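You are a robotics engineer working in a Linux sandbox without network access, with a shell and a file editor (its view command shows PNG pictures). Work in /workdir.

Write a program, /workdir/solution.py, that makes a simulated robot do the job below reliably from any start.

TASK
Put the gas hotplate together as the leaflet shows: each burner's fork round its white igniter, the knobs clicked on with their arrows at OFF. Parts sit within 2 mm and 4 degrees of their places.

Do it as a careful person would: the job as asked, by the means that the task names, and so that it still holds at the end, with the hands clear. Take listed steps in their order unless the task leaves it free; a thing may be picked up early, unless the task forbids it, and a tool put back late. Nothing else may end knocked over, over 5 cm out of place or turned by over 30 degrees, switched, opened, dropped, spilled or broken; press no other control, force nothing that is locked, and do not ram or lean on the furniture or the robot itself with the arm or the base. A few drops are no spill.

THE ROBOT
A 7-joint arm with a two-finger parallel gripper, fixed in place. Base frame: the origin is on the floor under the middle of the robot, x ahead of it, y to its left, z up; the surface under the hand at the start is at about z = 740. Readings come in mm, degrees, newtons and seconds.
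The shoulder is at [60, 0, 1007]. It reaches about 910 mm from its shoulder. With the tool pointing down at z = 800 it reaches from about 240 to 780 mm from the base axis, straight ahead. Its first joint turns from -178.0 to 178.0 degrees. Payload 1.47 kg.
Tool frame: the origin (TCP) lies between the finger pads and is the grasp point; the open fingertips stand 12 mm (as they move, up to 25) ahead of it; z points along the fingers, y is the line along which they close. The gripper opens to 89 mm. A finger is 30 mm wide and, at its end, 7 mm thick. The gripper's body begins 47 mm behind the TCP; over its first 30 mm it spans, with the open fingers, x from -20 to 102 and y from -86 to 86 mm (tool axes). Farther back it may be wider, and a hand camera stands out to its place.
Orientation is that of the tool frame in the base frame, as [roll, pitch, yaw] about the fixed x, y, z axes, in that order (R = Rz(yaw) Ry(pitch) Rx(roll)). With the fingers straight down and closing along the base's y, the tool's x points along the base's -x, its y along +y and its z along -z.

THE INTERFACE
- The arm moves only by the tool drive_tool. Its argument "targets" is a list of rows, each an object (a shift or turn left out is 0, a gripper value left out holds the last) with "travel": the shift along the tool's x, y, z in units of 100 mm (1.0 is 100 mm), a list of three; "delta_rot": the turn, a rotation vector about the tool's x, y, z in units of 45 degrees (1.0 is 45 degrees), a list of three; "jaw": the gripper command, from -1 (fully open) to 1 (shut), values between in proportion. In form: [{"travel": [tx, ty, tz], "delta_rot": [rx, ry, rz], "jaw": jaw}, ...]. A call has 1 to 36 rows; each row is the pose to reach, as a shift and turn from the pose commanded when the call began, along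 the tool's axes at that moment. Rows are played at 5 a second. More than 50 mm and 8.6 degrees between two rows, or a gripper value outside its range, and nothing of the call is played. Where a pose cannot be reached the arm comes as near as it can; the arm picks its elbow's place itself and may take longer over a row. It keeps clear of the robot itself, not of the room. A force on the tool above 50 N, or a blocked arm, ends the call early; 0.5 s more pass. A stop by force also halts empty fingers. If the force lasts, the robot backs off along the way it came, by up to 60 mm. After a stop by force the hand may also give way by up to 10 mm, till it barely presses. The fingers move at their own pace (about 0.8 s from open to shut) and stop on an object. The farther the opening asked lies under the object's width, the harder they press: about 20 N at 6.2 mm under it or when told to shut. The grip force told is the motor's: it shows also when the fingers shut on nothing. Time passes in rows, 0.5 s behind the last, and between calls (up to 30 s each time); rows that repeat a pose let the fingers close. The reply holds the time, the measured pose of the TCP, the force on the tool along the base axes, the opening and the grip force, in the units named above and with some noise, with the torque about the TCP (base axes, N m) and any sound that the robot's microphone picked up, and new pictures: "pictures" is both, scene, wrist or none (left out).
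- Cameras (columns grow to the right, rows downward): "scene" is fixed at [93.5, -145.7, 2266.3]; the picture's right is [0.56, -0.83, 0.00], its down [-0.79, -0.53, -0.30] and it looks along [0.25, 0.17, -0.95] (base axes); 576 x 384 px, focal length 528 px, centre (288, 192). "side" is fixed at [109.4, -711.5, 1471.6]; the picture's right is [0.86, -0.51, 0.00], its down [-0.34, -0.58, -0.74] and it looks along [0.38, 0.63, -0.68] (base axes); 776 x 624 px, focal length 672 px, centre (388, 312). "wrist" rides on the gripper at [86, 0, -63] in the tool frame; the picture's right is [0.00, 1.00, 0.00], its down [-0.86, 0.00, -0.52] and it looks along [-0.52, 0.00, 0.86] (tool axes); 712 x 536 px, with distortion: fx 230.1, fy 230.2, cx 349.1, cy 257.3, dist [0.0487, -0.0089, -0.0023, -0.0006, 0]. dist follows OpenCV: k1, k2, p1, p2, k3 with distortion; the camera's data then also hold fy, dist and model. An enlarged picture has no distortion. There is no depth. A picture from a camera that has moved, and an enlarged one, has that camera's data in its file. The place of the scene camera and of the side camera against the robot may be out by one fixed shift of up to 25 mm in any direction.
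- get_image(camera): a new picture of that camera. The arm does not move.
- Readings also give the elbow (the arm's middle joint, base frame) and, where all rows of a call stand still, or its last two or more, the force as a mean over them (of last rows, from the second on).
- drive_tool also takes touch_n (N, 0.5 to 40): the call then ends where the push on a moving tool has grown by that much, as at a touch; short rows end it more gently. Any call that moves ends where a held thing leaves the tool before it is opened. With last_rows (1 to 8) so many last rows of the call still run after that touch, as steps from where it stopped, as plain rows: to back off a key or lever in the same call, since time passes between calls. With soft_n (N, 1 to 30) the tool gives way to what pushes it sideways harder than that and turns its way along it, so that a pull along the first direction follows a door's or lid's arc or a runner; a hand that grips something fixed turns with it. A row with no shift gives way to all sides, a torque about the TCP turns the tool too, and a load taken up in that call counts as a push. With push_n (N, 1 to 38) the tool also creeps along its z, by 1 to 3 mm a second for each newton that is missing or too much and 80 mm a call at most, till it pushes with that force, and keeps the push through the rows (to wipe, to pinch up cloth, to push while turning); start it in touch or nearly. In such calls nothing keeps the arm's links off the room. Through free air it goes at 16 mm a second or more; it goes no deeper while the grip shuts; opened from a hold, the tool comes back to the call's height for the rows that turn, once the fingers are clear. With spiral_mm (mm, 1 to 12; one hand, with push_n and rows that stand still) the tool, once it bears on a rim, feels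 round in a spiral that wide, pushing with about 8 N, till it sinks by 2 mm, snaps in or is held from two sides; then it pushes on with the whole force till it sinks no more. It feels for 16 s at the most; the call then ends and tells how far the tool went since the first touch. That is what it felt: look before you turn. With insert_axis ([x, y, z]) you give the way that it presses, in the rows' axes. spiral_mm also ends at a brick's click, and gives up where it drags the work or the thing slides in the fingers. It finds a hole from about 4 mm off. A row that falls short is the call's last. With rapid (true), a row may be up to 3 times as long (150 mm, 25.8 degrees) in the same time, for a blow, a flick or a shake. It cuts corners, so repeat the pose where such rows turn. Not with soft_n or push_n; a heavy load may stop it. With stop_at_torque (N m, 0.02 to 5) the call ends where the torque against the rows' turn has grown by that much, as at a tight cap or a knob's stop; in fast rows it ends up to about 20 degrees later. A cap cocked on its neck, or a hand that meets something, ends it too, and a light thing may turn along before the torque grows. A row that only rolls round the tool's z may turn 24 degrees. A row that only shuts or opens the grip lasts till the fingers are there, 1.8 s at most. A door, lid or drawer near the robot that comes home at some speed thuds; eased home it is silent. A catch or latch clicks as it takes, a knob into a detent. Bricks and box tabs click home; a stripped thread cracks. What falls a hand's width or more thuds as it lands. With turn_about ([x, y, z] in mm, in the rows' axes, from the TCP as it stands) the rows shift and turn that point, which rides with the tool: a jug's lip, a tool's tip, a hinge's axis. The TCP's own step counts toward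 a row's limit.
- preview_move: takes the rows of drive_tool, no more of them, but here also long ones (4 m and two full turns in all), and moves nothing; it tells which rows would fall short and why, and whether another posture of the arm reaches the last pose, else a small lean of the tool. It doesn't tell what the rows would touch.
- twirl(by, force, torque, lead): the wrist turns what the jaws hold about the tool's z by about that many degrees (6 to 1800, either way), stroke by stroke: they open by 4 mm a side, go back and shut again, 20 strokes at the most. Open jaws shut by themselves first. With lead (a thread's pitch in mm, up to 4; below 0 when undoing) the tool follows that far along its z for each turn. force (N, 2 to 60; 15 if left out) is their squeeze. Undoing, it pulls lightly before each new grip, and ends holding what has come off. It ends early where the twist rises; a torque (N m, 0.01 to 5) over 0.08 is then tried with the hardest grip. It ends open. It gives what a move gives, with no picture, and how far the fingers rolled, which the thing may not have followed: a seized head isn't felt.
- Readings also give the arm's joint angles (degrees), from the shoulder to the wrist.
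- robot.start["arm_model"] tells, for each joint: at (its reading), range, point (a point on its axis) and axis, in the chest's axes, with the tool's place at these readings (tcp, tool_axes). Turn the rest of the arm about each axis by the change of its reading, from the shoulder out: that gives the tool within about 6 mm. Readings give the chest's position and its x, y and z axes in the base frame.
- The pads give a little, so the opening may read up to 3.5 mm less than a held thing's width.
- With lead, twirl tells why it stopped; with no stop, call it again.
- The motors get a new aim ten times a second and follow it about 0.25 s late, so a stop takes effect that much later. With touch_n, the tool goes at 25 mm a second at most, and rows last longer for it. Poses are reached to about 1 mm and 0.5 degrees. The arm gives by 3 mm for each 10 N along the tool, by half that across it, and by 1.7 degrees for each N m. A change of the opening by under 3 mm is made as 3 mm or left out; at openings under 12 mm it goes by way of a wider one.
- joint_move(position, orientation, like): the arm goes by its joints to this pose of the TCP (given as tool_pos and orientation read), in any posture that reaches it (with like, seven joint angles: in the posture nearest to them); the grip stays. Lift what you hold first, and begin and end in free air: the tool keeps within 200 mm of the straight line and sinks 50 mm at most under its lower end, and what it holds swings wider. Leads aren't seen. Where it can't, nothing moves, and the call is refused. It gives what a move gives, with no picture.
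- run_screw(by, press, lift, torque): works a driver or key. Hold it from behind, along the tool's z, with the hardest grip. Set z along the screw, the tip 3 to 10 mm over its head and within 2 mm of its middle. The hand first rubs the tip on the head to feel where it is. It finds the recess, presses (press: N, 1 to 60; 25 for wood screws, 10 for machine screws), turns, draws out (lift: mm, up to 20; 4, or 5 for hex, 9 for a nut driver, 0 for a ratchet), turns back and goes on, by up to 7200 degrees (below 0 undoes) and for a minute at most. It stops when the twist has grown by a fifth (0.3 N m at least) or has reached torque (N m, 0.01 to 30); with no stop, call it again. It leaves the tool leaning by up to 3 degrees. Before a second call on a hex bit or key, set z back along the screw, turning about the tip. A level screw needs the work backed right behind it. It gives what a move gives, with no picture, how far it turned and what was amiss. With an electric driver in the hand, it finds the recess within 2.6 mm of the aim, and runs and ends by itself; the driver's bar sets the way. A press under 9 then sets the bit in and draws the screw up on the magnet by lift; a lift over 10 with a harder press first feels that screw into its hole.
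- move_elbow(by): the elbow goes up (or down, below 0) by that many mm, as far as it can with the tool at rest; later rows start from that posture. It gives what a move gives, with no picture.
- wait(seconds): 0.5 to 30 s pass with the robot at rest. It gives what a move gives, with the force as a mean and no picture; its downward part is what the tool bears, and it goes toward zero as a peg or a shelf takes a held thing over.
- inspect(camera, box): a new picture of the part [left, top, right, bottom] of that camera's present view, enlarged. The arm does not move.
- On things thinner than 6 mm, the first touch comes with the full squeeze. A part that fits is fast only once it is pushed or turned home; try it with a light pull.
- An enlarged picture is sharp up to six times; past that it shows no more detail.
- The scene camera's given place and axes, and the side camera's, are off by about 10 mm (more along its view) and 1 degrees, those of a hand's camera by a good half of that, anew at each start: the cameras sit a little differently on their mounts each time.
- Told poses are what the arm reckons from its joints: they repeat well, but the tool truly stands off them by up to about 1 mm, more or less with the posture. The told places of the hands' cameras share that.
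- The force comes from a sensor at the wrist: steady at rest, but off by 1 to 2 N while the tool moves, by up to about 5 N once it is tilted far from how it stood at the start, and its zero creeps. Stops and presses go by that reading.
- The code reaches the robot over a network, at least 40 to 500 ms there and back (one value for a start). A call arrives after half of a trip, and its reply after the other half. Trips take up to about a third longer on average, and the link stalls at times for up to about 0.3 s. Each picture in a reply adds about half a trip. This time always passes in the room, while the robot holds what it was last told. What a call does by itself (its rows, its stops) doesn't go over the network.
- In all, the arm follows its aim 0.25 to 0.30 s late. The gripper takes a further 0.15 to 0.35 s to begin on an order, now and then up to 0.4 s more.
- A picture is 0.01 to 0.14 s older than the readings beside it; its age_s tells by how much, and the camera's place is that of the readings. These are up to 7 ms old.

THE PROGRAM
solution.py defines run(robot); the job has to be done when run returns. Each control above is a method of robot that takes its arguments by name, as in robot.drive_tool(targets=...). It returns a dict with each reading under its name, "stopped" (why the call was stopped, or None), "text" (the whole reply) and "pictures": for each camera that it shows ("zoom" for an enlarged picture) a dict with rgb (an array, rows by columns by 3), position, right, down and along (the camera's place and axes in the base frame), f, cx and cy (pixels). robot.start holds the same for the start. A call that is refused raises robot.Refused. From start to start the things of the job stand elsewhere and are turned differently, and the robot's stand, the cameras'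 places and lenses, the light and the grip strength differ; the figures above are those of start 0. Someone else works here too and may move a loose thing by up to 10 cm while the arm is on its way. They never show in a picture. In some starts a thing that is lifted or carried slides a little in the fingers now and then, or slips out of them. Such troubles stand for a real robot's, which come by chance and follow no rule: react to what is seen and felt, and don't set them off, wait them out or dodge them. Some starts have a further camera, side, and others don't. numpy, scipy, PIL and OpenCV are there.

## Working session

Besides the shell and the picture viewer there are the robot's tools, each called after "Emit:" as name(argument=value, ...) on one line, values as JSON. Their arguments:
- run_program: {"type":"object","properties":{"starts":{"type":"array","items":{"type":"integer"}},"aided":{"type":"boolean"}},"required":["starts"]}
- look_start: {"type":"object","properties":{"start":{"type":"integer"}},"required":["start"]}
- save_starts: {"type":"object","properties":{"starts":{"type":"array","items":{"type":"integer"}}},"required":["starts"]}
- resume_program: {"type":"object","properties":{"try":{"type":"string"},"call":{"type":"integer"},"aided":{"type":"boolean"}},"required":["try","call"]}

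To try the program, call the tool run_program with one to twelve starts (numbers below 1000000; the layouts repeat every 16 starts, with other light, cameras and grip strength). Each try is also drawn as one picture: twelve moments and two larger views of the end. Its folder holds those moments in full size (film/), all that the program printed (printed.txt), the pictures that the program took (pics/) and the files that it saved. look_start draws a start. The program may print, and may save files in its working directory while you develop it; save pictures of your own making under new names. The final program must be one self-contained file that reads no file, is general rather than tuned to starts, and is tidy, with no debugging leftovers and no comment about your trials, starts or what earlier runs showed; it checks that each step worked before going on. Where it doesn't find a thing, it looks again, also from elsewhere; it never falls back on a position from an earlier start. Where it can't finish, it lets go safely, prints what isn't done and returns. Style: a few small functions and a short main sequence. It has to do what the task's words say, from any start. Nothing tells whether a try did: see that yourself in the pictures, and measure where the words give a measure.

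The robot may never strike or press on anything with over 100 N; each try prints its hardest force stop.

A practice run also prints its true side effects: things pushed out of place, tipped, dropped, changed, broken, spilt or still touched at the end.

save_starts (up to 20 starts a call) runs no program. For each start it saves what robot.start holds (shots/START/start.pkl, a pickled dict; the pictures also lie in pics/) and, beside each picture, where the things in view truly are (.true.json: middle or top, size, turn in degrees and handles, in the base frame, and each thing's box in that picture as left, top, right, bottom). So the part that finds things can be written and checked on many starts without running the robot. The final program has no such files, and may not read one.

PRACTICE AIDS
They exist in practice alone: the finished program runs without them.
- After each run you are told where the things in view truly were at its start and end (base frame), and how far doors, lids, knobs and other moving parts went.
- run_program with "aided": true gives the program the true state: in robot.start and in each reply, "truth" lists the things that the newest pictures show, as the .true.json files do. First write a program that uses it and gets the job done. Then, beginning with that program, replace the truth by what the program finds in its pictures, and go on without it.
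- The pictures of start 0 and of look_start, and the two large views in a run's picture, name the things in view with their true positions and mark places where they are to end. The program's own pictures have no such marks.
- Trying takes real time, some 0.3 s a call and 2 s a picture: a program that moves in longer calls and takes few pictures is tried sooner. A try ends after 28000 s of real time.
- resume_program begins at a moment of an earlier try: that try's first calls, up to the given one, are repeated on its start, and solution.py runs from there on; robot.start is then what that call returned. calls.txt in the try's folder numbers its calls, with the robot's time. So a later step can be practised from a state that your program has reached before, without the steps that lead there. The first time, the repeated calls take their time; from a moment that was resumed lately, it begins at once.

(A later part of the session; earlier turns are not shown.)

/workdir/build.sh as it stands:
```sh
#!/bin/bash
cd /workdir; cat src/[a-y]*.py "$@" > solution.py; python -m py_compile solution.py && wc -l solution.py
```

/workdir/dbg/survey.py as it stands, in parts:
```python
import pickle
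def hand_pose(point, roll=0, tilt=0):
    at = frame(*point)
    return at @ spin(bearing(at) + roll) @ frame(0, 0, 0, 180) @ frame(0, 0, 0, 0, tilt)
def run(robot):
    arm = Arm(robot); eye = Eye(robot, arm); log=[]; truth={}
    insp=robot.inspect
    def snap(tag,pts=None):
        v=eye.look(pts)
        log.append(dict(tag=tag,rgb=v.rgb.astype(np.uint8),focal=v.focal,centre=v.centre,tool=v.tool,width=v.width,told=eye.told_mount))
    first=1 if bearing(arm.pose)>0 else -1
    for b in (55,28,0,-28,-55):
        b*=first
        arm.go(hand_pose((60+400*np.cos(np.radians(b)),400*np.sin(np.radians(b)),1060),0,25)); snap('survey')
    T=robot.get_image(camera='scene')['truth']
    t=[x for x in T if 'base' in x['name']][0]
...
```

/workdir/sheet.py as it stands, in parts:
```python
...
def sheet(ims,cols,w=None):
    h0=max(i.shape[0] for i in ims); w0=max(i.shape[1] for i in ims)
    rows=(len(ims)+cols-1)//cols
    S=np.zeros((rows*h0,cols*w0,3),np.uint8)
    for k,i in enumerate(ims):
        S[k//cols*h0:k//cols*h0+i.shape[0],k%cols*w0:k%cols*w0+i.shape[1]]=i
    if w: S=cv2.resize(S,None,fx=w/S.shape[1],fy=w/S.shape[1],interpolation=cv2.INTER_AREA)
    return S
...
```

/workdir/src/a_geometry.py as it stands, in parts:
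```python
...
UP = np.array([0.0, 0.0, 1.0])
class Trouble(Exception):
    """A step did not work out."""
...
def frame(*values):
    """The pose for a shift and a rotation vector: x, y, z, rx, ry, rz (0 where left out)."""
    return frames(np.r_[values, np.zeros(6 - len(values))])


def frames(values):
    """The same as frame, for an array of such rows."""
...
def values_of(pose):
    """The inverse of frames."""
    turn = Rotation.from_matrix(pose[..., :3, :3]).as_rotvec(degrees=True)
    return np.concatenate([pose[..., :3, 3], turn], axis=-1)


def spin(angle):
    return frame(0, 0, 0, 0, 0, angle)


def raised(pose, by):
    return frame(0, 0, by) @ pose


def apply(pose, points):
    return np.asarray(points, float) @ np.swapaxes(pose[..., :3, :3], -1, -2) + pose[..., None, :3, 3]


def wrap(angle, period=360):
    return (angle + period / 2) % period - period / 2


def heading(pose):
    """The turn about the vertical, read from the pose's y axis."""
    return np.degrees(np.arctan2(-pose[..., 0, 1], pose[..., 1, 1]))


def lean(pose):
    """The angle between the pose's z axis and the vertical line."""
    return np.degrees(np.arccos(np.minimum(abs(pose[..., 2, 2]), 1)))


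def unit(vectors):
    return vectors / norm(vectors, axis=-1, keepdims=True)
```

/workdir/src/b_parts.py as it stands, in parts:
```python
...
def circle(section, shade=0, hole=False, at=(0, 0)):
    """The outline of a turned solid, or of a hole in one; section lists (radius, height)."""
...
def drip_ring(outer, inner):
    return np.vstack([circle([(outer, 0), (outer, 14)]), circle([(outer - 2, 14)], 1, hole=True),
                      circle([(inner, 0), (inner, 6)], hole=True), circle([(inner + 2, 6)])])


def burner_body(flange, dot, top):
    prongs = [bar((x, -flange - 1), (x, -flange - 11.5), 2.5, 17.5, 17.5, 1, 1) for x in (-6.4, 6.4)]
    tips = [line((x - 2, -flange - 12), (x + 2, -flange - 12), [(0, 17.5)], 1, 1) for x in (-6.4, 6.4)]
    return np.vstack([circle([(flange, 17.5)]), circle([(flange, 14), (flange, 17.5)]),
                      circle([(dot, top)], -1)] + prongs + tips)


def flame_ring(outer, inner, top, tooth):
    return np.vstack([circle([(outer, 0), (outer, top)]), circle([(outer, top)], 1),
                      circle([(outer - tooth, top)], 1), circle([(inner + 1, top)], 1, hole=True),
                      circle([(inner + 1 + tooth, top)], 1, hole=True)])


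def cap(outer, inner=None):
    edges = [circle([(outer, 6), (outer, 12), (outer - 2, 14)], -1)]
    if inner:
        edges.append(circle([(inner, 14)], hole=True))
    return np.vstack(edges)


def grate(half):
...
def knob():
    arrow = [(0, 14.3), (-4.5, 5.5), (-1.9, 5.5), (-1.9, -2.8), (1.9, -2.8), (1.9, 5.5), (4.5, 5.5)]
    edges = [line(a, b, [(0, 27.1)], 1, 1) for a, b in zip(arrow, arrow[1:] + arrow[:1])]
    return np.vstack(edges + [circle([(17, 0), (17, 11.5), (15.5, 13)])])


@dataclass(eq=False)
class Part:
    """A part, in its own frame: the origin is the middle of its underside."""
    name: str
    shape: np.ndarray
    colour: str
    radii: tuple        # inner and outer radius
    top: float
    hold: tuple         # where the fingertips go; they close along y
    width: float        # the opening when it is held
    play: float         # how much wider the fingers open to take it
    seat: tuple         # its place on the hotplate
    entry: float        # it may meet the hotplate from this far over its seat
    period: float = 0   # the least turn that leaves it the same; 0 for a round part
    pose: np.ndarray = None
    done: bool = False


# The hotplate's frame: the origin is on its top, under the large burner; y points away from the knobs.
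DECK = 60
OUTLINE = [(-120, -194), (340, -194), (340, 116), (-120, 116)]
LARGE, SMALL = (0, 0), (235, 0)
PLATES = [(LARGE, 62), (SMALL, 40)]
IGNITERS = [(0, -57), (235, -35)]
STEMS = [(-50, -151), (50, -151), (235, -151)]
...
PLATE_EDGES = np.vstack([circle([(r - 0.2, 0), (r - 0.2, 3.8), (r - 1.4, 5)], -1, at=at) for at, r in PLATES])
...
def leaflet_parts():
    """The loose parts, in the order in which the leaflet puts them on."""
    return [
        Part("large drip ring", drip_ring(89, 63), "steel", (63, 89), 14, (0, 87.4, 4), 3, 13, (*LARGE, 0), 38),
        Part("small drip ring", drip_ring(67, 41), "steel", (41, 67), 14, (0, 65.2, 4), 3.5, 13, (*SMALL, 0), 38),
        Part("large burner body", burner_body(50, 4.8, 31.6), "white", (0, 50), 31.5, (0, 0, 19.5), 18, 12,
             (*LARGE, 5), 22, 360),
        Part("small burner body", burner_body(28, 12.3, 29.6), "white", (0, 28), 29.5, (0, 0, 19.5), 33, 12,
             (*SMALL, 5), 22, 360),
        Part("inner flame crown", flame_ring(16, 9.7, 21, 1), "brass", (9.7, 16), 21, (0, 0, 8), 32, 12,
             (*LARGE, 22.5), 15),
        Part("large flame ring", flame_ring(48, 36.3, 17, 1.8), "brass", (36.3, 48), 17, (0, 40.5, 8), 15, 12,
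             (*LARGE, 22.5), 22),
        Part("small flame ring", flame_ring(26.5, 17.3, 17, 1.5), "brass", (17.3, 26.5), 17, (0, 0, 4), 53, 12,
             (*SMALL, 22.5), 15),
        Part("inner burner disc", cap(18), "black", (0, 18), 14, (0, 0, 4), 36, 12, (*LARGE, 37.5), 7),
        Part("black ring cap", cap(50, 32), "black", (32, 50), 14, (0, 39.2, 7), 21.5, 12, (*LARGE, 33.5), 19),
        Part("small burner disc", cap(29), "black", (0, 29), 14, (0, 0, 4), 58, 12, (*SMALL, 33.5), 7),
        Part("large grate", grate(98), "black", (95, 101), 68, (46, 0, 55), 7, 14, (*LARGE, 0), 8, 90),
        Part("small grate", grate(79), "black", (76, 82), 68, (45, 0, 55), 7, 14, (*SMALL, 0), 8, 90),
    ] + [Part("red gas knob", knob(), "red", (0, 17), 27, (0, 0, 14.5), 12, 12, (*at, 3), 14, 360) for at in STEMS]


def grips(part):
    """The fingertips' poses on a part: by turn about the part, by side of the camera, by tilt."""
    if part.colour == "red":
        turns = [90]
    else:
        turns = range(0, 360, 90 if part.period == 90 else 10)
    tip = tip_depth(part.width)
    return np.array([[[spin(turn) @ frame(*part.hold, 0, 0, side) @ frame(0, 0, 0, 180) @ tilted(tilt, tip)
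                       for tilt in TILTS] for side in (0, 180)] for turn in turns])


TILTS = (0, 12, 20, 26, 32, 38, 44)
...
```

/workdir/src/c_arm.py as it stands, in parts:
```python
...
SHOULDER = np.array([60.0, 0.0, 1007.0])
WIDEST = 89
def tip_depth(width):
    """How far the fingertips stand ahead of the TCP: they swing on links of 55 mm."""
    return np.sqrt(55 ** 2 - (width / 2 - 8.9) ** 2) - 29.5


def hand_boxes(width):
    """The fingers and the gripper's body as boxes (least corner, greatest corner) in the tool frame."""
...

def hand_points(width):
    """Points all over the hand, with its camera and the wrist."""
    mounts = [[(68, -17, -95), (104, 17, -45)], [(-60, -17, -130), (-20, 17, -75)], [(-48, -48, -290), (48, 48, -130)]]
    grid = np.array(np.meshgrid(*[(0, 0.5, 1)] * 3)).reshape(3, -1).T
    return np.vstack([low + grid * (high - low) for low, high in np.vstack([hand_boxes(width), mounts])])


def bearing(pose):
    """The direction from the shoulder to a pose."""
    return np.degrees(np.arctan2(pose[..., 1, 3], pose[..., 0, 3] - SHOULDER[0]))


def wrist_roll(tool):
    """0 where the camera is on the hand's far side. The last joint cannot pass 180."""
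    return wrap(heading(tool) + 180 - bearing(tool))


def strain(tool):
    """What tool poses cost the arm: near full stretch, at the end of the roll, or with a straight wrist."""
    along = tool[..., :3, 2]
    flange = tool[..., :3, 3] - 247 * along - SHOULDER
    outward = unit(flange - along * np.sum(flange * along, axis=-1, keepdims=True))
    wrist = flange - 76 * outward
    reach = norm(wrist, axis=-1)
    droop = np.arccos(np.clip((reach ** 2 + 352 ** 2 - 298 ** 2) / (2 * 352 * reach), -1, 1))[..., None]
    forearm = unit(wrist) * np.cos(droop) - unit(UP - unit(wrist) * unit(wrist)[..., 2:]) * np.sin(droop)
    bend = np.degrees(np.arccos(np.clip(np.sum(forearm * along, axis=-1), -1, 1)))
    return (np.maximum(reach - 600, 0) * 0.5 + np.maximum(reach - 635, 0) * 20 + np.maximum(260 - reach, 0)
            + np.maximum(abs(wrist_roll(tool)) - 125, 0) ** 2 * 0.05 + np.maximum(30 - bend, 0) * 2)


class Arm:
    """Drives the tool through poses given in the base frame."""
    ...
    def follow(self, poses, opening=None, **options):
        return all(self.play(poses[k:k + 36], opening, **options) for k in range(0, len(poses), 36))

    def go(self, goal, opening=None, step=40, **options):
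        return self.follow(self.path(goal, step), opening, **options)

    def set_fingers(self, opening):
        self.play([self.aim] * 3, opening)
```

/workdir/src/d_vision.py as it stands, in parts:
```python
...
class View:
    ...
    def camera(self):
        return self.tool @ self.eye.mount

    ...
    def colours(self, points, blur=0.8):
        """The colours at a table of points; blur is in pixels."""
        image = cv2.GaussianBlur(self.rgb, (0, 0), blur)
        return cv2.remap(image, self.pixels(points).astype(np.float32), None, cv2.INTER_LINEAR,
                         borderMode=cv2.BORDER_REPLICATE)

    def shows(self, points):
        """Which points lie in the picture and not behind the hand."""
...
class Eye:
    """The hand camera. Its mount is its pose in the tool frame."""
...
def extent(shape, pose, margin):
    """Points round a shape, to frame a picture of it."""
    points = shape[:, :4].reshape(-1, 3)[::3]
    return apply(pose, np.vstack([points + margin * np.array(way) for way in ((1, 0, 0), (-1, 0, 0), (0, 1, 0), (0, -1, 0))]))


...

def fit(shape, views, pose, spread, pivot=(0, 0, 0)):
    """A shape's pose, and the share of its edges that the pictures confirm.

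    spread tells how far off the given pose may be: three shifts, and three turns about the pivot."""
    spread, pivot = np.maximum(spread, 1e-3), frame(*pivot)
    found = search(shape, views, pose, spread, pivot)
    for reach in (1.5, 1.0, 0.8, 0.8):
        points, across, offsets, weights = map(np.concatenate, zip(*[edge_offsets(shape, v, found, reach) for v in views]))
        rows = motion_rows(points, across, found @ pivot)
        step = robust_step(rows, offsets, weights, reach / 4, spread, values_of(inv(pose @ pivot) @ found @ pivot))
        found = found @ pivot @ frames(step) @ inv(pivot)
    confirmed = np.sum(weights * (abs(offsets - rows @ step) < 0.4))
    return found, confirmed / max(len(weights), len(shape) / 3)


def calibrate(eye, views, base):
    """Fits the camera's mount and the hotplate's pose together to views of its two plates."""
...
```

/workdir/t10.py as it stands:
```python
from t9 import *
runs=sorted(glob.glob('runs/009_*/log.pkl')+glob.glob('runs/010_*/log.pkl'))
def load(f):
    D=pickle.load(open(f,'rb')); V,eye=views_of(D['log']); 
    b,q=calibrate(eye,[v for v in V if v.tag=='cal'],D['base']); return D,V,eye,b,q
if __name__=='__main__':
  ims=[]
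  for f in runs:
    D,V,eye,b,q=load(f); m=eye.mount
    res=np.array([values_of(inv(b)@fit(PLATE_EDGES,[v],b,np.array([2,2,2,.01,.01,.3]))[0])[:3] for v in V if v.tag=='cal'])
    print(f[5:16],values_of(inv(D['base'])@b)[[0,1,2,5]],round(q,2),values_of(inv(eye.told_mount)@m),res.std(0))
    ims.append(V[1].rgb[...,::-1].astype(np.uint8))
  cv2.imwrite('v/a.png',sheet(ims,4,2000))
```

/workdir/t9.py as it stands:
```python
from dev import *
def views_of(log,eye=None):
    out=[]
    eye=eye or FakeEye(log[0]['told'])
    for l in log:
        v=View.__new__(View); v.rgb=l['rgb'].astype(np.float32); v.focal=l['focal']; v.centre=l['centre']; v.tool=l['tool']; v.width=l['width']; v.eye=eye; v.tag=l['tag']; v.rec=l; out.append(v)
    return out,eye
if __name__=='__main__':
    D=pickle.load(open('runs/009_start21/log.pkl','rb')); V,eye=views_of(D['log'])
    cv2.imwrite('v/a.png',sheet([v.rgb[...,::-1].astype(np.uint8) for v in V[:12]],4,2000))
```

```bash
cd /workdir; cat > src/e_survey.py <<'E'
# ---------------------------------------------------------------- finding things on the table
# A map is an array over the table, with a row for each y and a column for each x.

CELL = 2
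CORNER = np.array([100, -860])
MAP = CORNER + CELL * np.dstack(np.meshgrid(np.arange(510), np.arange(860))).astype(float)


def cells(points):
    """The maps' column and row under each point."""
    return np.clip(np.rint((points[..., :2] - CORNER) / CELL), 0, np.array(MAP.shape[1::-1]) - 1).astype(np.int32)


def ramp(values, zero, one):
    return np.clip((values - zero) / (one - zero), 0, 1)


def tints(views, height):
    """Maps of how much each place at this height looks like the table and like each kind of part."""
    points = np.dstack([MAP, np.full(MAP.shape[:2], height)])
    total, weights = 1e-6, 1e-6
    for view in views:
        bluish = view.rgb[(view.rgb[..., 2] > 1.2 * view.rgb[..., 0]) & (view.rgb[..., 2] > 60)]
        coarse = points[2::5, 2::5]
        weight = view.shows(coarse) * unit(coarse - view.camera[:3, 3])[..., 2] ** 6
        weight = cv2.resize(cv2.erode(weight, np.ones((3, 3))), MAP.shape[1::-1])[..., None]
        if len(bluish):
            total, weights = total + weight * view.colours(points, 0.5) / np.median(bluish, axis=0), weights + weight
    red, green, blue = np.moveaxis(total / weights * np.ones(points.shape), 2, 0)
    warmth, redness = (red - blue) / (red + blue + 0.1), ramp((red - green) / (red + green + 0.1), 0.3, 0.5)
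    neutral = ramp(warmth, 0.45, 0.33)
    return {"table": ramp(warmth, 0.1, 0.06) * ramp(green, 0.3, 0.5),
            "white": ramp(warmth + 0.15 * (green - 1), 0.06, 0.14) * ramp(green, 0.45, 0.65) * neutral,
            "cream": ramp(warmth, 0.1, 0.16) * ramp(green, 1, 1.25) * neutral,
            "black": ramp(green, 0.65, 0.4) * neutral,
            "brass": (1 - neutral) * (1 - redness) * ramp(green, 0.25, 0.45),
            "red": redness}


def match(inside, outside, depth, size, period):
    """The place and turn at which an outline best has one map inside it and the other round it, and its score.

    depth tells for points (x, y) how far inside the outline they lie."""
    steps = np.arange(-(size // CELL) - 8, size // CELL + 9) * CELL
    grid = np.dstack([*np.meshgrid(steps, steps), np.zeros((len(steps),) * 2)])
    best = -1, None
    for turn in range(0, period or 1, 4):
        inward = depth((grid @ spin(turn)[:3, :3])[..., :2])
        score = 1
        for layer, zone in ((inside, inward > 0), (outside, (inward < -4) & (inward > -12))):
            score = score * cv2.filter2D(np.float32(layer), -1, np.float32(zone / zone.sum()))
        _, peak, _, (column, row) = cv2.minMaxLoc(score)
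        if peak > best[0]:
            best = peak, frame(*MAP[row, column], 0, 0, 0, turn)
    return best


def deck_depth(points):
    """How far points lie inside the hotplate's bare top."""
    low, high = np.array(OUTLINE[0]), np.array(OUTLINE[2])
    rim = np.minimum(points - low, high - points).min(axis=-1)
    return np.min([rim] + [norm(points - at, axis=-1) - radius for at, radius in PLATES], axis=0)


def find_hotplate(views, height):
    cream = tints(views, height)["cream"]
    score, pose = match(cream, 1 - cream, deck_depth, 400, 360)
    if score < 0.5:
        raise Trouble("the hotplate is not to be seen")
    return raised(pose, height)


def find_part(part, views, floor, free):
    """Where a part lies on a surface, looked for where the map free is set. None if it is not there."""
    inner, outer = part.radii
    order = np.inf if part.period == 90 else 2

    def depth(points):
        radius = norm(points, order, axis=-1)
        return np.minimum(outer - radius, radius - inner if inner else outer)

    looks = tints(views, floor + part.face)
    score, pose = match(looks[part.colour] * free, (1 - looks[part.colour] + looks["table"]) / 2,
                        depth, int(outer * 1.5), part.period % 360)
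    return (raised(pose, floor) if score > 0.4 else None), score


E
python - <<'E'
import re
s=open('/workdir/src/b_parts.py').read()
i=s.index('@dataclass'); j=s.index('# The hotplate\'s frame')
s=s[:i]+'''@dataclass(eq=False)
class Part:
    """A part, in its own frame: the origin is the middle of its underside."""
    name: str
    shape: np.ndarray
    colour: str
    radii: tuple        # inner and outer radius of the face that shows this colour
    face: float         # that face's height
    hold: tuple         # where the fingertips go; they close along y
    width: float        # the opening when it is held
    seat: tuple         # its place on the hotplate
    entry: float        # it may meet the hotplate from this far over its seat
    period: int = 0     # the least turn that leaves it the same; 0 for a round part
    pose: np.ndarray = None
    done: bool = False


'''+s[j:]
i=s.index('    return [\n        Part("large drip'); j=s.index('def grips')
s=s[:i]+'''    return [
        Part("large drip ring", drip_ring(89, 63), "white", (63, 89), 9, (0, 87.4, 4), 3, (*LARGE, 0), 38),
        Part("small drip ring", drip_ring(67, 41), "white", (41, 67), 9, (0, 65.2, 4), 3.5, (*SMALL, 0), 38),
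        Part("large burner body", burner_body(50, 4.8, 31.6), "white", (0, 50), 17.5, (0, 0, 19.5), 18,
             (*LARGE, 5), 22, 360),
        Part("small burner body", burner_body(28, 12.4, 29), "white", (0, 28), 17.5, (0, 0, 19.5), 33,
             (*SMALL, 5), 22, 360),
        Part("inner flame crown", flame_ring(16, 9.5, 21, 1), "brass", (9.5, 16), 21, (0, 0, 8), 32,
             (*LARGE, 22.5), 15),
        Part("large flame ring", flame_ring(48, 36.3, 17, 1.8), "brass", (36.3, 48), 17, (0, 40.5, 9.5), 15,
             (*LARGE, 22.5), 22),
        Part("small flame ring", flame_ring(26.5, 17, 17, 1.5), "brass", (17, 26.5), 17, (0, 0, 4), 53,
             (*SMALL, 22.5), 15),
        Part("inner burner disc", cap(18), "black", (0, 18), 12, (0, 0, 4), 36, (*LARGE, 37.5), 7),
        Part("black ring cap", cap(50, 34.3), "black", (34.3, 50), 12, (0, 40.4, 7.5), 19, (*LARGE, 33.5), 19),
        Part("small burner disc", cap(29), "black", (0, 29), 12, (0, 0, 4), 58, (*SMALL, 33.5), 7),
        Part("large grate", grate(98), "black", (95, 101), 29, (46, 0, 55), 7, (*LARGE, 0), 8, 90),
        Part("small grate", grate(79), "black", (76, 82), 29, (45, 0, 55), 7, (*SMALL, 0), 8, 90),
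    ] + [Part("red gas knob", knob(), "red", (0, 18), 14, (0, 0, 14.5), 12, (*at, 3), 14, 360) for at in STEMS]


'''+s[j:]
s=s.replace('circle([(17, 0), (17, 11.5), (15.5, 13)])','circle([(17.9, 0), (17.9, 12), (15.9, 14)])')
open('/workdir/src/b_parts.py','w').write(s)
E
cat > t12.py <<'E'
from t10 import *
import time
ims=[]
for f in runs:
    D=pickle.load(open(f,'rb')); V,eye=views_of(D['log']); t0=time.time()
    b0=find_hotplate(V[:5],800); t1=time.time()
    b,q=calibrate(eye,V[5:],b0)
    free=(deck_depth(apply(inv(b),np.dstack([MAP,0*MAP[...,0]]))[...,:2])<0).astype(np.uint8); cv2.fillPoly(free,[cells(apply(b,np.c_[OUTLINE,np.zeros(4)]))],0)
    out=[]
    for p in sorted(leaflet_parts(),key=lambda p:-p.radii[1]):
        P,s=find_part(p,V[:5],b[2,3]-60,free)
        if P is None: out.append('MISS%s%.2f'%(p.name,s)); continue
        if p.period!=90: cv2.circle(free,cells(P[:3,3]),int(p.radii[1]/2+3),0,-1)
        e=min(norm((frame(*t['centre'][:2],740,0,0,t['yaw'])@frame(0,6*('body' in p.name)))[:2,3]-P[:2,3]) for t in D['truth'] if t['name']==p.name)
        out.append('%.2f/%d'%(s,e))
    print(f[9:16],values_of(inv(b)@b0)[[0,1,5]].round(),round(q,2),' '.join(out),round(t1-t0,1),round(time.time()-t1,1))
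    t=tints(V[:5],745); im=np.dstack([t['table']*.6+t['white'],t['white']+t['brass']+.5*t['black'],t['white']+t['brass']+t['red']]).clip(0,1)
    ims.append(np.ascontiguousarray((im*255).astype(np.uint8).transpose(1,0,2)[::-1,::-1]))
cv2.imwrite('v/a.png',sheet(ims[:6],2,1700))
E
python t12.py
```

```text
start16 [-0. -2.  0.] 0.97 0.51/2 0.75/2 0.92/2 0.72/1 0.89/1 0.76/4 0.77/2 0.97/5 0.58/0 0.80/1 0.95/6 0.65/2 0.55/1 0.54/1 0.76/2 5.1 5.7
start21 [ 4. -2. -0.] 0.97 0.69/1 0.94/1 0.87/0 0.93/2 0.87/2 0.90/2 0.80/2 1.00/1 0.65/479 0.67/1 0.98/4 0.77/3 0.65/2 0.64/1 0.74/2 5.1 5.4
start18 [-3.  6.  1.] 0.97 0.45/1 0.88/3 0.89/0 0.90/0 0.87/2 0.78/4 0.81/2 0.98/4 0.74/1 0.80/3 0.96/4 0.71/1 0.66/2 0.59/1 0.83/1 5.2 5.5
start19 [ 2.  2. -1.] 0.97 0.58/1 0.90/2 0.78/2 0.98/1 0.92/0 0.82/3 0.86/2 0.96/5 0.74/2 0.77/4 0.95/4 0.71/3 0.66/3 0.60/2 0.83/1 5.4 5.4
start20 [ 4.  3. -2.] 0.96 0.62/2 0.91/3 0.86/4 0.87/2 0.93/2 0.87/2 0.84/2 0.98/5 0.67/2 0.77/3 0.97/2 0.66/2 0.61/3 0.47/2 0.80/2 5.1 5.5
start22 [-6. -0.  0.] 0.96 0.80/2 0.75/2 0.83/1 0.81/2 0.86/1 0.80/5 0.82/3 0.92/5 0.54/10 0.74/2 0.97/3 0.76/3 0.74/3 0.69/2 0.77/3 5.4 5.6
start25 [ 1. -7.  2.] 0.99 0.55/2 0.81/2 0.87/3 0.82/2 0.91/1 0.80/3 0.79/2 0.94/5 0.70/2 0.57/3 0.95/3 0.72/5 0.69/2 0.66/3 0.80/2 5.5 5.8
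start29 [-3. -4.  2.] 0.97 0.57/2 0.89/2 0.85/2 0.91/2 0.87/3 0.62/5 0.78/2 0.82/7 0.74/2 0.74/3 0.97/5 0.81/3 0.71/2 0.58/1 0.88/1 5.4 5.3
start30 [-3.  0.  1.] 0.97 0.59/0 0.82/2 0.88/3 0.88/2 0.89/3 0.83/5 0.84/5 0.99/7 0.62/3 0.84/4 0.95/3 0.63/3 0.60/3 0.57/1 0.82/2 5.0 5.3
start43 [-0. -8.  2.] 0.97 0.81/1 0.80/2 0.90/1 0.89/1 0.91/1 0.80/3 0.82/1 0.96/4 0.70/2 0.71/2 0.95/1 0.75/3 0.70/2 0.59/3 0.73/2 5.1 5.5
```

View /workdir/v/a.png

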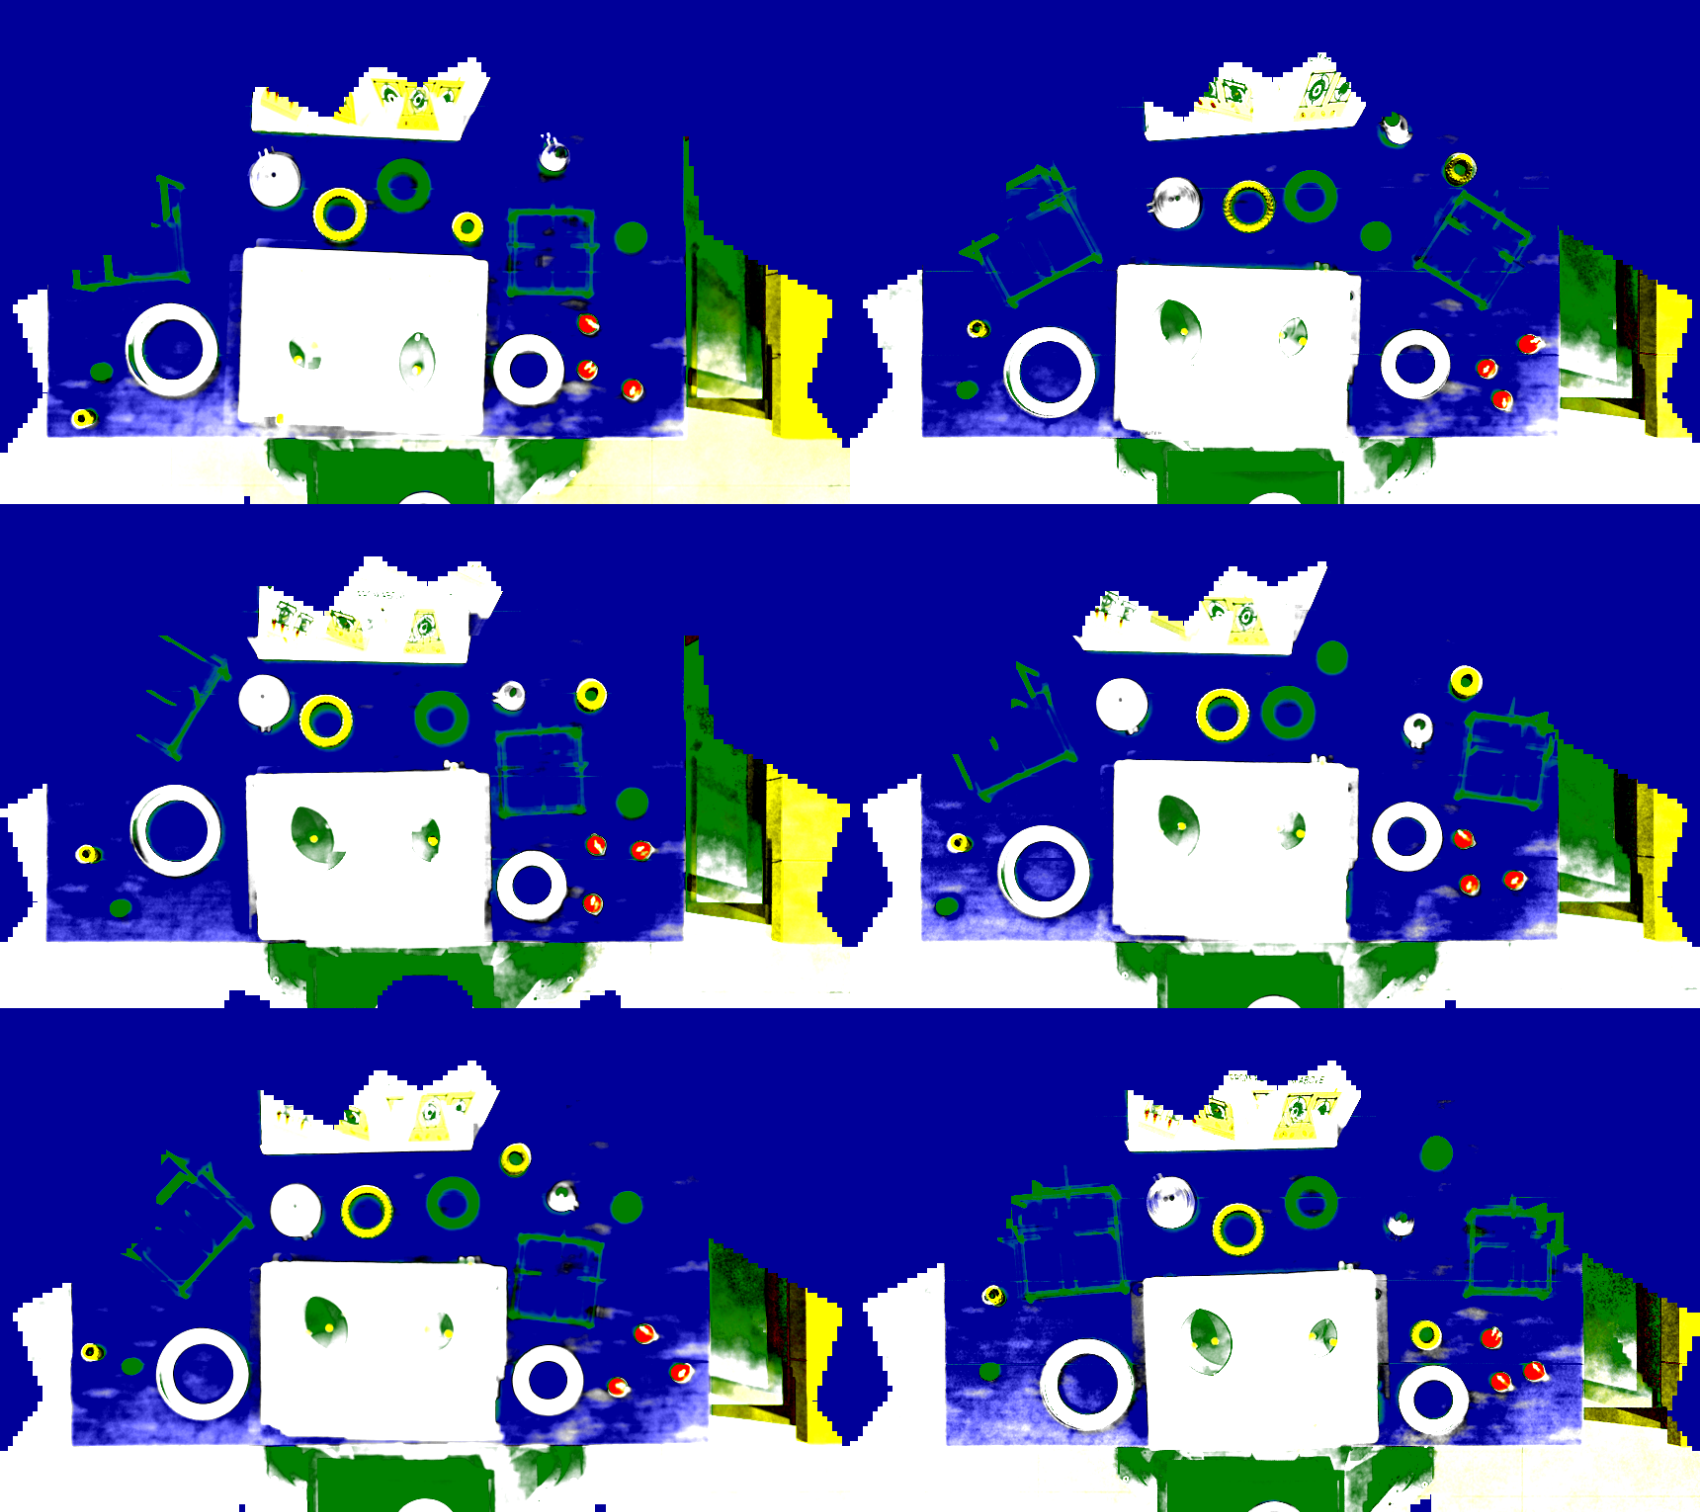

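```bash
cd /workdir; python - <<'E'
import pickle
print({(tuple(round(x) for x in s['chest position']),tuple(s['arm_model']['point'][0])) for s in (pickle.load(open(f'/workdir/shots/{k}/start.pkl','rb')) for k in range(16))})
s=open('/workdir/src/e_survey.py').read()
s=s.replace('''    red, green, blue = np.moveaxis(total / weights * np.ones(points.shape), 2, 0)
''','''    colours = np.float32(total / weights * np.ones(points.shape))
    bare = np.float32((colours[..., :1] < 1.25 * colours[..., 2:]) & (abs(colours[..., 1:2] - 1.05) < 0.35))
    table = (cv2.blur(colours * bare, (70, 70)) + 0.02) / (cv2.blur(bare, (70, 70))[..., None] + 0.02)
    red, green, blue = np.moveaxis(colours / table, 2, 0)
''')
s=s.replace('''    return {"table": ramp(warmth, 0.1, 0.06) * ramp(green, 0.3, 0.5),
            "white": ramp(warmth + 0.15 * (green - 1), 0.06, 0.14)''','''    return {"table": ramp(warmth, 0.1, 0.06) * ramp(green, 0.3, 0.5) * (np.squeeze(weights) > 1e-4),
            "white": ramp(warmth + 0.15 * (green - 1), 0.05, 0.11)''')
s=s.replace('''    return (raised(pose, floor) if score > 0.4 else None), score

''','''    return raised(pose, floor) if score > 0.4 else None


def table_and_leaflet(views, base):
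    """A map of the table's top round the hotplate, and one of how high the leaflet stands over it."""
    blue = tints(views, base[2, 3] - DECK)["table"] > 0.5
    blue = cv2.morphologyEx(np.uint8(blue), cv2.MORPH_OPEN, np.ones((15, 15)))
    top = cv2.fillConvexPoly(np.zeros_like(blue), cv2.convexHull(cv2.findNonZero(blue)), 1)
    cv2.fillConvexPoly(top, cells(apply(base, np.c_[OUTLINE, np.zeros(4)])), 0)
    paper = cv2.morphologyEx(top & ~blue, cv2.MORPH_OPEN, np.ones((110, 15)))
    paper[MAP[..., 0] < base[0, 3] + 200] = 0
    behind = np.maximum.accumulate(cv2.dilate(paper, np.ones((15, 9))), axis=1)
    return top & ~behind, np.minimum(np.cumsum(behind, axis=1) * CELL * LEAFLET_SLOPE, 400)

''')
s=s.replace('CELL = 2\n','CELL = 2\nLEAFLET_SLOPE = 2.5\n')
open('/workdir/src/e_survey.py','w').write(s)

s=open('/workdir/src/c_arm.py').read()
i=s.index('def hand_points'); j=s.index('def bearing')
s=s[:i]+'''def hand_points(width):
    """Points all over the hand, with its camera and the wrist."""
    mounts = [[(68, -20, -95), (108, 20, -42)], [(-60, -17, -130), (-20, 17, -75)], [(-48, -48, -290), (48, 48, -130)]]
    grids = [np.meshgrid(*map(np.linspace, low, high, np.minimum((high - low) // 10 + 2, 5).astype(int)))
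             for low, high in np.vstack([hand_boxes(width), mounts])]
    return np.vstack([np.reshape(grid, (3, -1)).T for grid in grids])


'''+s[j:]
s=s.replace('''def strain(tool):''','''def hand_pose(point, roll=0, tilt=0):
    """The tool pointing down at a point, at this wrist roll, then tilted with its camera up."""
    at = frame(*point)
    return at @ spin(bearing(at) + roll) @ frame(0, 0, 0, 180) @ frame(0, 0, 0, 0, tilt)


def between(start, goal, step):
    """Poses from the start to a goal that is turned little against it."""
    change = values_of(inv(start) @ goal)
    count = int(max(norm(change[:3]) / step, norm(change[3:]) / 7.5)) + 1
    return list(start @ frames(np.outer(np.arange(1, count + 1) / count, change)))


def strain(tool):''')
s=s.replace('''        return self.follow(self.path(goal, step), opening, **options)''','''        return self.follow(between(self.aim, goal, step), opening, **options)''')
open('/workdir/src/c_arm.py','w').write(s)

s=open('/workdir/src/d_vision.py').read()
s=s.replace('pivot=(0, 0, 0)):','pivot=np.eye(4)):').replace('''    spread, pivot = np.maximum(spread, 1e-3), frame(*pivot)
''','''    spread = np.maximum(spread, 1e-3)
''').replace('three shifts, and three turns about the pivot.','three shifts and three turns, in the pivot\'s frame.')
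open('/workdir/src/d_vision.py','w').write(s)
E
cat > src/f_job.py <<'E'
# ---------------------------------------------------------------- the job

TABLE = 740


def solid_points(part):
    """Points on a part's outside, in its own frame."""
    points = part.shape[:, :4].reshape(-1, 3)
    return np.unique(np.vstack([points, points * (1, 1, 0)]).round(), axis=0)


def depth_in(heights, points):
    """How deep points lie under a map of heights."""
    column, row = np.moveaxis(cells(points), -1, 0)
    return heights[row, column] - points[..., 2]


class Job:
    """What is known of the hotplate, its parts and the table, and what the hand holds."""

    def __init__(self, robot):
        self.arm = Arm(robot)
        self.eye = Eye(robot, self.arm)
        self.parts = leaflet_parts()
        self.base = None
        self.leaflet = np.zeros(MAP.shape[:2])
        self.load = None        # the part in the fingers
        self.held = None        # its pose in the tool frame

    def seat(self, part):
        return self.base @ frame(*part.seat)

    def heights(self, margin, leave_out=()):
        """A map of how high things stand within a margin of each place."""
        if self.base is None:
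            return np.full(MAP.shape[:2], TABLE + DECK + 100.0)
        table = self.base[2, 3] - DECK
        heights = np.full(MAP.shape[:2], table, np.float32)
        cv2.fillConvexPoly(heights, cells(apply(self.base, np.c_[OUTLINE, np.zeros(4)])), table + DECK)
        points = np.vstack([apply(self.base, [(*at, 37) for at in IGNITERS] + [(*at, 18) for at in (LARGE, SMALL)])]
                           + [apply(part.pose, solid_points(part)) for part in self.parts
                              if part.pose is not None and part not in leave_out])
        np.maximum.at(heights, tuple(cells(points).T[::-1]), points[:, 2])
        round_patch = cv2.getStructuringElement(cv2.MORPH_ELLIPSE, (2 * (margin // CELL) + 1,) * 2)
        return np.maximum(cv2.dilate(heights, round_patch), table + self.leaflet)


def travel(job, goal, opening=None):
    """Takes the hand, with what it holds, up, over everything on the way, and down to the goal."""
    arm = job.arm
    points = hand_points(max(arm.width, opening or 0))
    if job.load:
        points = np.vstack([points, apply(job.held, solid_points(job.load))])
    path = np.array([arm.aim] + arm.path(goal, 28))
    needs = np.maximum(depth_in(job.heights(24, [job.load]), apply(path, points)).max(axis=1) + 20, 0)
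    apart = abs(np.subtract.outer(np.arange(len(path)), np.arange(len(path))))
    lifts = np.max(needs - 25 * np.maximum(apart - 1, 0), axis=1)
    path = [raised(pose, lift) for pose, lift in zip(path, lifts)]
    rows = between(arm.aim, path[0], 25) + path + between(path[-1], goal, 25)
    if not arm.follow(rows, opening):
        raise Trouble(f"the arm was held up on its way ({arm.reply['stopped'] or 'out of reach'})")


def look_over_table(job):
    side = np.sign(bearing(job.arm.pose)) or 1
    views = []
    for angle in np.radians([50, 25, 0, -25, -50]) * side:
        travel(job, hand_pose(SHOULDER + (420 * np.cos(angle), 420 * np.sin(angle), 55), 0, 35), WIDEST)
        views.append(job.eye.look())
    return views


def measure_hotplate(job, views):
    """Finds the hotplate and calibrates the hand camera on it."""
    base = find_hotplate(views, TABLE + DECK)
    middle, views = apply(base, [np.r_[np.add(LARGE, SMALL) / 2, 0]])[0], []
    for roll, tilt, height in ((0, 32, 160), (-110, 0, 140), (-55, -20, 150), (0, 0, 130), (55, -20, 150), (110, 20, 150)):
        travel(job, hand_pose(middle + height * UP, roll, tilt))
        views.append(job.eye.look(extent(PLATE_EDGES, base, 15)))
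    base, quality = calibrate(job.eye, views, base)
    if quality < 0.7:
        raise Trouble("the hotplate could not be measured")
    job.base = base


def find_parts(job, views):
    """Notes where the loose parts lie, largest first."""
    free, job.leaflet = table_and_leaflet(views, job.base)
    for part in sorted(job.parts, key=lambda part: -part.radii[1]):
        if not part.done:
            part.pose = find_part(part, views, job.base[2, 3] - DECK, free)
            if part.pose is not None and part.period != 90:
                cv2.circle(free, cells(part.pose[:3, 3]), int(part.radii[1] + 6) // CELL, 0, -1)


def measure(job, part, spread, turns=(0,)):
    """Takes a picture of a part that lies about where it is thought to, and notes its true pose."""
    view = job.eye.look(extent(part.shape, part.pose, 8 + 2 * spread[0]))
    pose, quality = max((fit(part.shape, [view], part.pose @ spin(turn), spread) for turn in turns), key=lambda f: f[1])
    if quality < 0.25:
        raise Trouble(f"the {part.name} is not where it was")
    part.pose = pose


def measure_turn(job, part):
    """Looks at a part from above to see how it is turned."""
    tilt = np.clip((norm(part.pose[:2, 3] - SHOULDER[:2]) - 400) / 12, 0, 36)
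    travel(job, hand_pose(part.pose[:3, 3], 0, tilt) @ frame(-25, 0, -125), WIDEST)
    measure(job, part, (4, 4, 0.3, 0, 0, 10), range(0, 360, 24))


def plan_grip(job, part):
    """The tool's pose on the part, and the part's turn on its seat, that suit the arm best at both ends."""
    choices = grips(part)
    stacked = [other for other in job.parts if other.done and other.seat[:2] == part.seat[:2]]
    points = hand_points(part.width + PLAY)
    maps = [job.heights(margin, stacked + [part]) for margin in (4, 12)]

    def cost(tools):
        spots = apply(tools, points)
        clash = [np.clip(depth_in(heights, spots) + 2, 0, 10).sum(axis=-1) for heights in maps]
        return strain(tools) + strain(raised(tools, 70)) + clash[0] + 0.1 * clash[1]

    taking, putting = part.pose @ choices, job.seat(part) @ choices
    total = (cost(taking)[:, None] + cost(putting) + np.array(TILTS) * (4 if part.hold[1] else 0.7)
             + 0.03 * (abs(wrist_roll(taking))[:, None] + abs(wrist_roll(putting))))
    if part.period == 360:
        total[~np.eye(len(choices), dtype=bool)] = np.inf
    start, end, side, tilt = np.unravel_index(total.argmin(), total.shape)
    return choices[start, side, tilt], heading(choices[end, side, tilt] @ inv(choices[start, side, tilt])), total.min()


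PLAY = 12


def pick_up(job, part, grip):
    arm = job.arm
    travel(job, raised(part.pose @ grip, 60), part.width + PLAY)
    measure(job, part, (4, 4, 0.3, 0, 0, 3 if part.period else 0))
    tool = part.pose @ grip
    if not (arm.go(raised(tool, 22), step=20) and arm.go(tool, step=3, touch_n=5)):
        raise Trouble(f"the fingers met something on their way to the {part.name}")
    arm.set_fingers(0)
    if not -4.5 < arm.width - part.width < 3:
        raise Trouble(f"the fingers did not close on the {part.name}")
    job.load, job.held = part, inv(arm.pose) @ part.pose


def measure_load(job):
    """Notes how the part sits in the fingers."""
    part, tool = job.load, job.arm.pose
    view = job.eye.look(extent(part.shape, tool @ job.held, 8))
    pivot = inv(job.held) @ frame(0, 0, tip_depth(part.width) - 4)
    pose, quality = fit(part.shape, [view], view.tool @ job.held, (2, 0.7, 1.5, 2, 3, 2 if part.period else 0.5), pivot)
    if quality < 0.25:
        raise Trouble(f"the {part.name} is not in the fingers")
    job.held = inv(view.tool) @ pose


def set_down(job, part, turn):
    """Lowers the part on to its seat until it bears there."""
    arm, seat = job.arm, job.seat(part) @ spin(turn)
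    travel(job, raised(seat, part.entry + 8) @ inv(job.held))
    for _ in range(3):
        measure_load(job)
        arm.go(raised(seat, part.entry + 3) @ inv(job.held))
        arm.go(raised(seat, -3) @ inv(job.held), step=2, touch_n=4)
        if part.colour == "red":
            press_home(job)
        if (inv(seat) @ arm.pose @ job.held)[2, 3] < 2:
            return
        arm.go(raised(seat, part.entry + 8) @ inv(job.held), step=10)
    raise Trouble(f"the {part.name} does not go on to its seat")


def press_home(job):
    arm = job.arm
    for force in (10, 20, 30, 38):
        arm.play([arm.aim] * 6, push_n=force)
        if "click" in arm.reply["text"]:
            break
    arm.go(raised(arm.pose, 0.3 * force))


def let_go(job):
    arm = job.arm
    opening = 14
    if job.load:
        job.load.pose, opening = arm.pose @ job.held, max(job.load.width + 6, 14)
    job.load = None
    arm.set_fingers(max(opening, arm.width))
    arm.go(raised(arm.aim, 60), step=12)


def seated(job, part):
    measure(job, part, (1.5, 1.5, 2, 2, 2, 2 if part.period else 0))
    error = inv(job.seat(part)) @ part.pose
    return norm(error[:3, 3]) < 2.5 and lean(error) < 3 and abs(wrap(heading(error), part.period or 1e-6)) < 3.5


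def mount(job, part):
    for _ in range(3):
        try:
            if part.pose is None:
                find_parts(job, look_over_table(job))
            if part.pose is None:
                continue
            if part.period == 360:
                measure_turn(job, part)
            grip, turn, _ = plan_grip(job, part)
            pick_up(job, part, grip)
            set_down(job, part, turn)
            let_go(job)
            seated(job, part)
            part.done = True
            return
        except Trouble as trouble:
            print(trouble)
            if job.load:
                let_go(job)
                part.done = True
                return
            let_go(job)
            part.pose = None


def run(robot):
    job = Job(robot)
    views = look_over_table(job)
    measure_hotplate(job, views)
    find_parts(job, views)
    for part in job.parts:
        mount(job, part)
    travel(job, hand_pose(job.base[:3, 3] + 220 * UP), WIDEST)
    job.eye.look()
E
cat > dbg/log.py <<'E'


import pickle, traceback
np.set_printoptions(precision=1,suppress=True,linewidth=200)
_G=globals(); _L=[]; _T=[]; _J=[None]; _ctx=['']
def _say(*a): _T.append(' '.join(str(x) for x in a))
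def _wrap(name,after=None):
    f=_G[name]
    def g(*a,**k):
        old=_ctx[0]; _ctx[0]=name
        try: r=f(*a,**k)
        except Trouble as t:
            _say('!!',name,t); raise
        finally: _ctx[0]=old
        if after: after(r,*a,**k)
        return r
    _G[name]=g
_look=Eye.look
def look(self,points=None):
    v=_look(self,points); v.n=len(_L); j=_J[0]
    _L.append(dict(tag=_ctx[0],jpg=cv2.imencode('.png',v.rgb.astype(np.uint8))[1],focal=v.focal,centre=v.centre,tool=v.tool,width=v.width,told=self.told_mount,mount=self.mount,fits=[],
       base=j.base if j else None,part=_J[1] if len(_J)>1 else None))
    return v
Eye.look=look
_fit=fit
def fit(shape,views,pose,spread,pivot=np.eye(4)):
    r=_fit(shape,views,pose,spread,pivot); _L[views[0].n]['fits'].append(dict(prior=pose,pose=r[0],q=r[1],spread=spread,pivot=pivot,n=len(shape))); return r
def _best():
    f=max(_L[-1]['fits'],key=lambda f:f['q']); return '#%d q%.2f d%s'%(len(_L)-1,f['q'],values_of(inv(f['prior']@f['pivot'])@f['pose']@f['pivot']))
_play=Arm.play
def play(self,poses,opening=None,**o):
    ok=_play(self,poses,opening,**o); r=self.reply
    extra={k:v for k,v in r.items() if k not in('stopped','text','time','tool_pos','orientation','ft_force','torque','width','gripper_force','joint angles','elbow','chest position','chest axes','pictures','truth')}
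    extra={k:v for k,v in extra.items() if not k.startswith(('joints allow','mean'))}
    _say('   .',_ctx[0],len(poses),o or '',opening,'ok' if ok else 'NO',r['tool_pos'],'e',self.pose[:3,3]-poses[-1][:3,3],'F',r['ft_force'],'T',r['torque'],'w',r['width'],'J',np.round(r['joint angles']).astype(int),r['stopped'] or '',extra or '','t',r['time'])
    return ok
Arm.play=play
_wrap('measure',lambda r,j,p,*a:_say('  measure',_best(),values_of(p.pose)[:3]))
_wrap('measure_load',lambda r,j:_say('  load',_best()))
_wrap('plan_grip',lambda r,j,p:_say('  plan tilt %.0f roll %.0f -> %.0f cost %.0f'%(lean(r[0]),wrist_roll(p.pose@r[0]),wrist_roll(j.seat(p)@spin(r[1])@r[0]),r[2])))
_wrap('set_down',lambda r,j,p,*a:_say('  down',values_of(inv(j.seat(p))@j.arm.pose@j.held)))
_wrap('seated',lambda r,j,p:_say('  seated',r,values_of(inv(j.seat(p))@p.pose)))
_wrap('measure_hotplate',lambda r,j,*a:_say('base',values_of(j.base),values_of(inv(j.eye.told_mount)@j.eye.mount)))
_wrap('find_parts',lambda r,j,*a:_say('found',[None if p.pose is None else p.pose[:2,3].round().astype(int).tolist() for p in j.parts]))
for _n in('travel','pick_up','let_go','press_home','look_over_table'):
    if _n in _G: _wrap(_n)
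_mount=mount
def mount(j,p):
    _J[:]=[j,p.name]; _say('==',p.name); return _mount(j,p)
_run=run
def run(robot):
    try: _run(robot)
    except Exception: print(traceback.format_exc())
    pickle.dump(_L,open('log.pkl','wb')); open('log.txt','w').write('\n'.join(_T)+'\n')
E
./build.sh dbg/log.py
```

```text
{((0, 0, 1007), (60.0, 0.0, 0.0))}
916 solution.py
```

Emit:
run_program(starts=[17], aided=true)

```text
start 17: the program ran to its end; ended at 573 s after 325 calls; force stops 2, the hardest at 50 N; side effects: none; picture: runs/011_start17/film.png
truly, at the start (base frame, mm): hotplate base middle [428.0, 54.0, 789.0], turned -89.0 degrees; large drip ring middle [409.0, 417.0, 747.0], turned -94.0 degrees; large burner body middle [698.0, 254.0, 756.0], turned -77.0 degrees; large flame ring middle [723.0, 119.0, 748.0], turned -89.0 degrees; black ring cap middle [734.0, -20.0, 747.0], turned -3.0 degrees; inner flame crown middle [432.0, 553.0, 750.0], turned -74.0 degrees; inner burner disc middle [317.0, 598.0, 747.0], turned 27.0 degrees; large grate middle [701.0, 552.0, 774.0], turned -155.0 degrees; small drip ring middle [337.0, -276.0, 747.0], turned -91.0 degrees; small burner body middle [712.0, -134.0, 755.0], turned -66.0 degrees; small flame ring middle [715.0, -294.0, 748.0], turned -69.0 degrees; small burner disc middle [789.0, -393.0, 747.0], turned -169.0 degrees; small grate middle [539.0, -300.0, 774.0], turned -104.0 degrees; red gas knob middle [338.0, -448.0, 754.0], turned 173.0 degrees; red gas knob middle [476.0, -533.0, 754.0], turned 39.0 degrees; red gas knob middle [399.0, -471.0, 754.0], turned 15.0 degrees
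truly, at the end (base frame, mm): hotplate base middle [428.0, 54.0, 789.0], turned -89.0 degrees; large drip ring middle [455.0, 163.0, 807.0], turned -122.0 degrees; large burner body middle [448.0, 164.0, 822.0], turned -88.0 degrees; large flame ring middle [454.0, 163.0, 834.0], turned -72.0 degrees; black ring cap middle [454.0, 162.0, 843.0], turned 27.0 degrees; inner flame crown middle [454.0, 164.0, 836.0], turned -105.0 degrees; inner burner disc middle [453.0, 165.0, 847.0], turned -19.0 degrees; large grate middle [458.0, 149.0, 834.0], turned -89.0 degrees; small drip ring middle [458.0, -70.0, 807.0], turned -55.0 degrees; small burner body middle [452.0, -71.0, 821.0], turned -89.0 degrees; small flame ring middle [458.0, -71.0, 834.0], turned -56.0 degrees; small burner disc middle [459.0, -70.0, 843.0], turned 165.0 degrees; small grate middle [456.0, -71.0, 834.0], turned -89.0 degrees; red gas knob middle [307.0, -73.0, 817.0], turned -89.0 degrees; red gas knob middle [303.0, 212.0, 817.0], turned -90.0 degrees; red gas knob middle [304.0, 112.0, 817.0], turned -89.0 degrees
the small drip ring does not go on to its seat
the large burner body does not go on to its seat
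the small burner body does not go on to its seat
the inner flame crown does not go on to its seat
the large flame ring does not go on to its seat
the inner burner disc does not go on to its seat
the black ring cap does not go on to its seat
the small burner disc does not go on to its seat
the arm was held up on its way (out of reach)
the small grate does not go on to its seat
```

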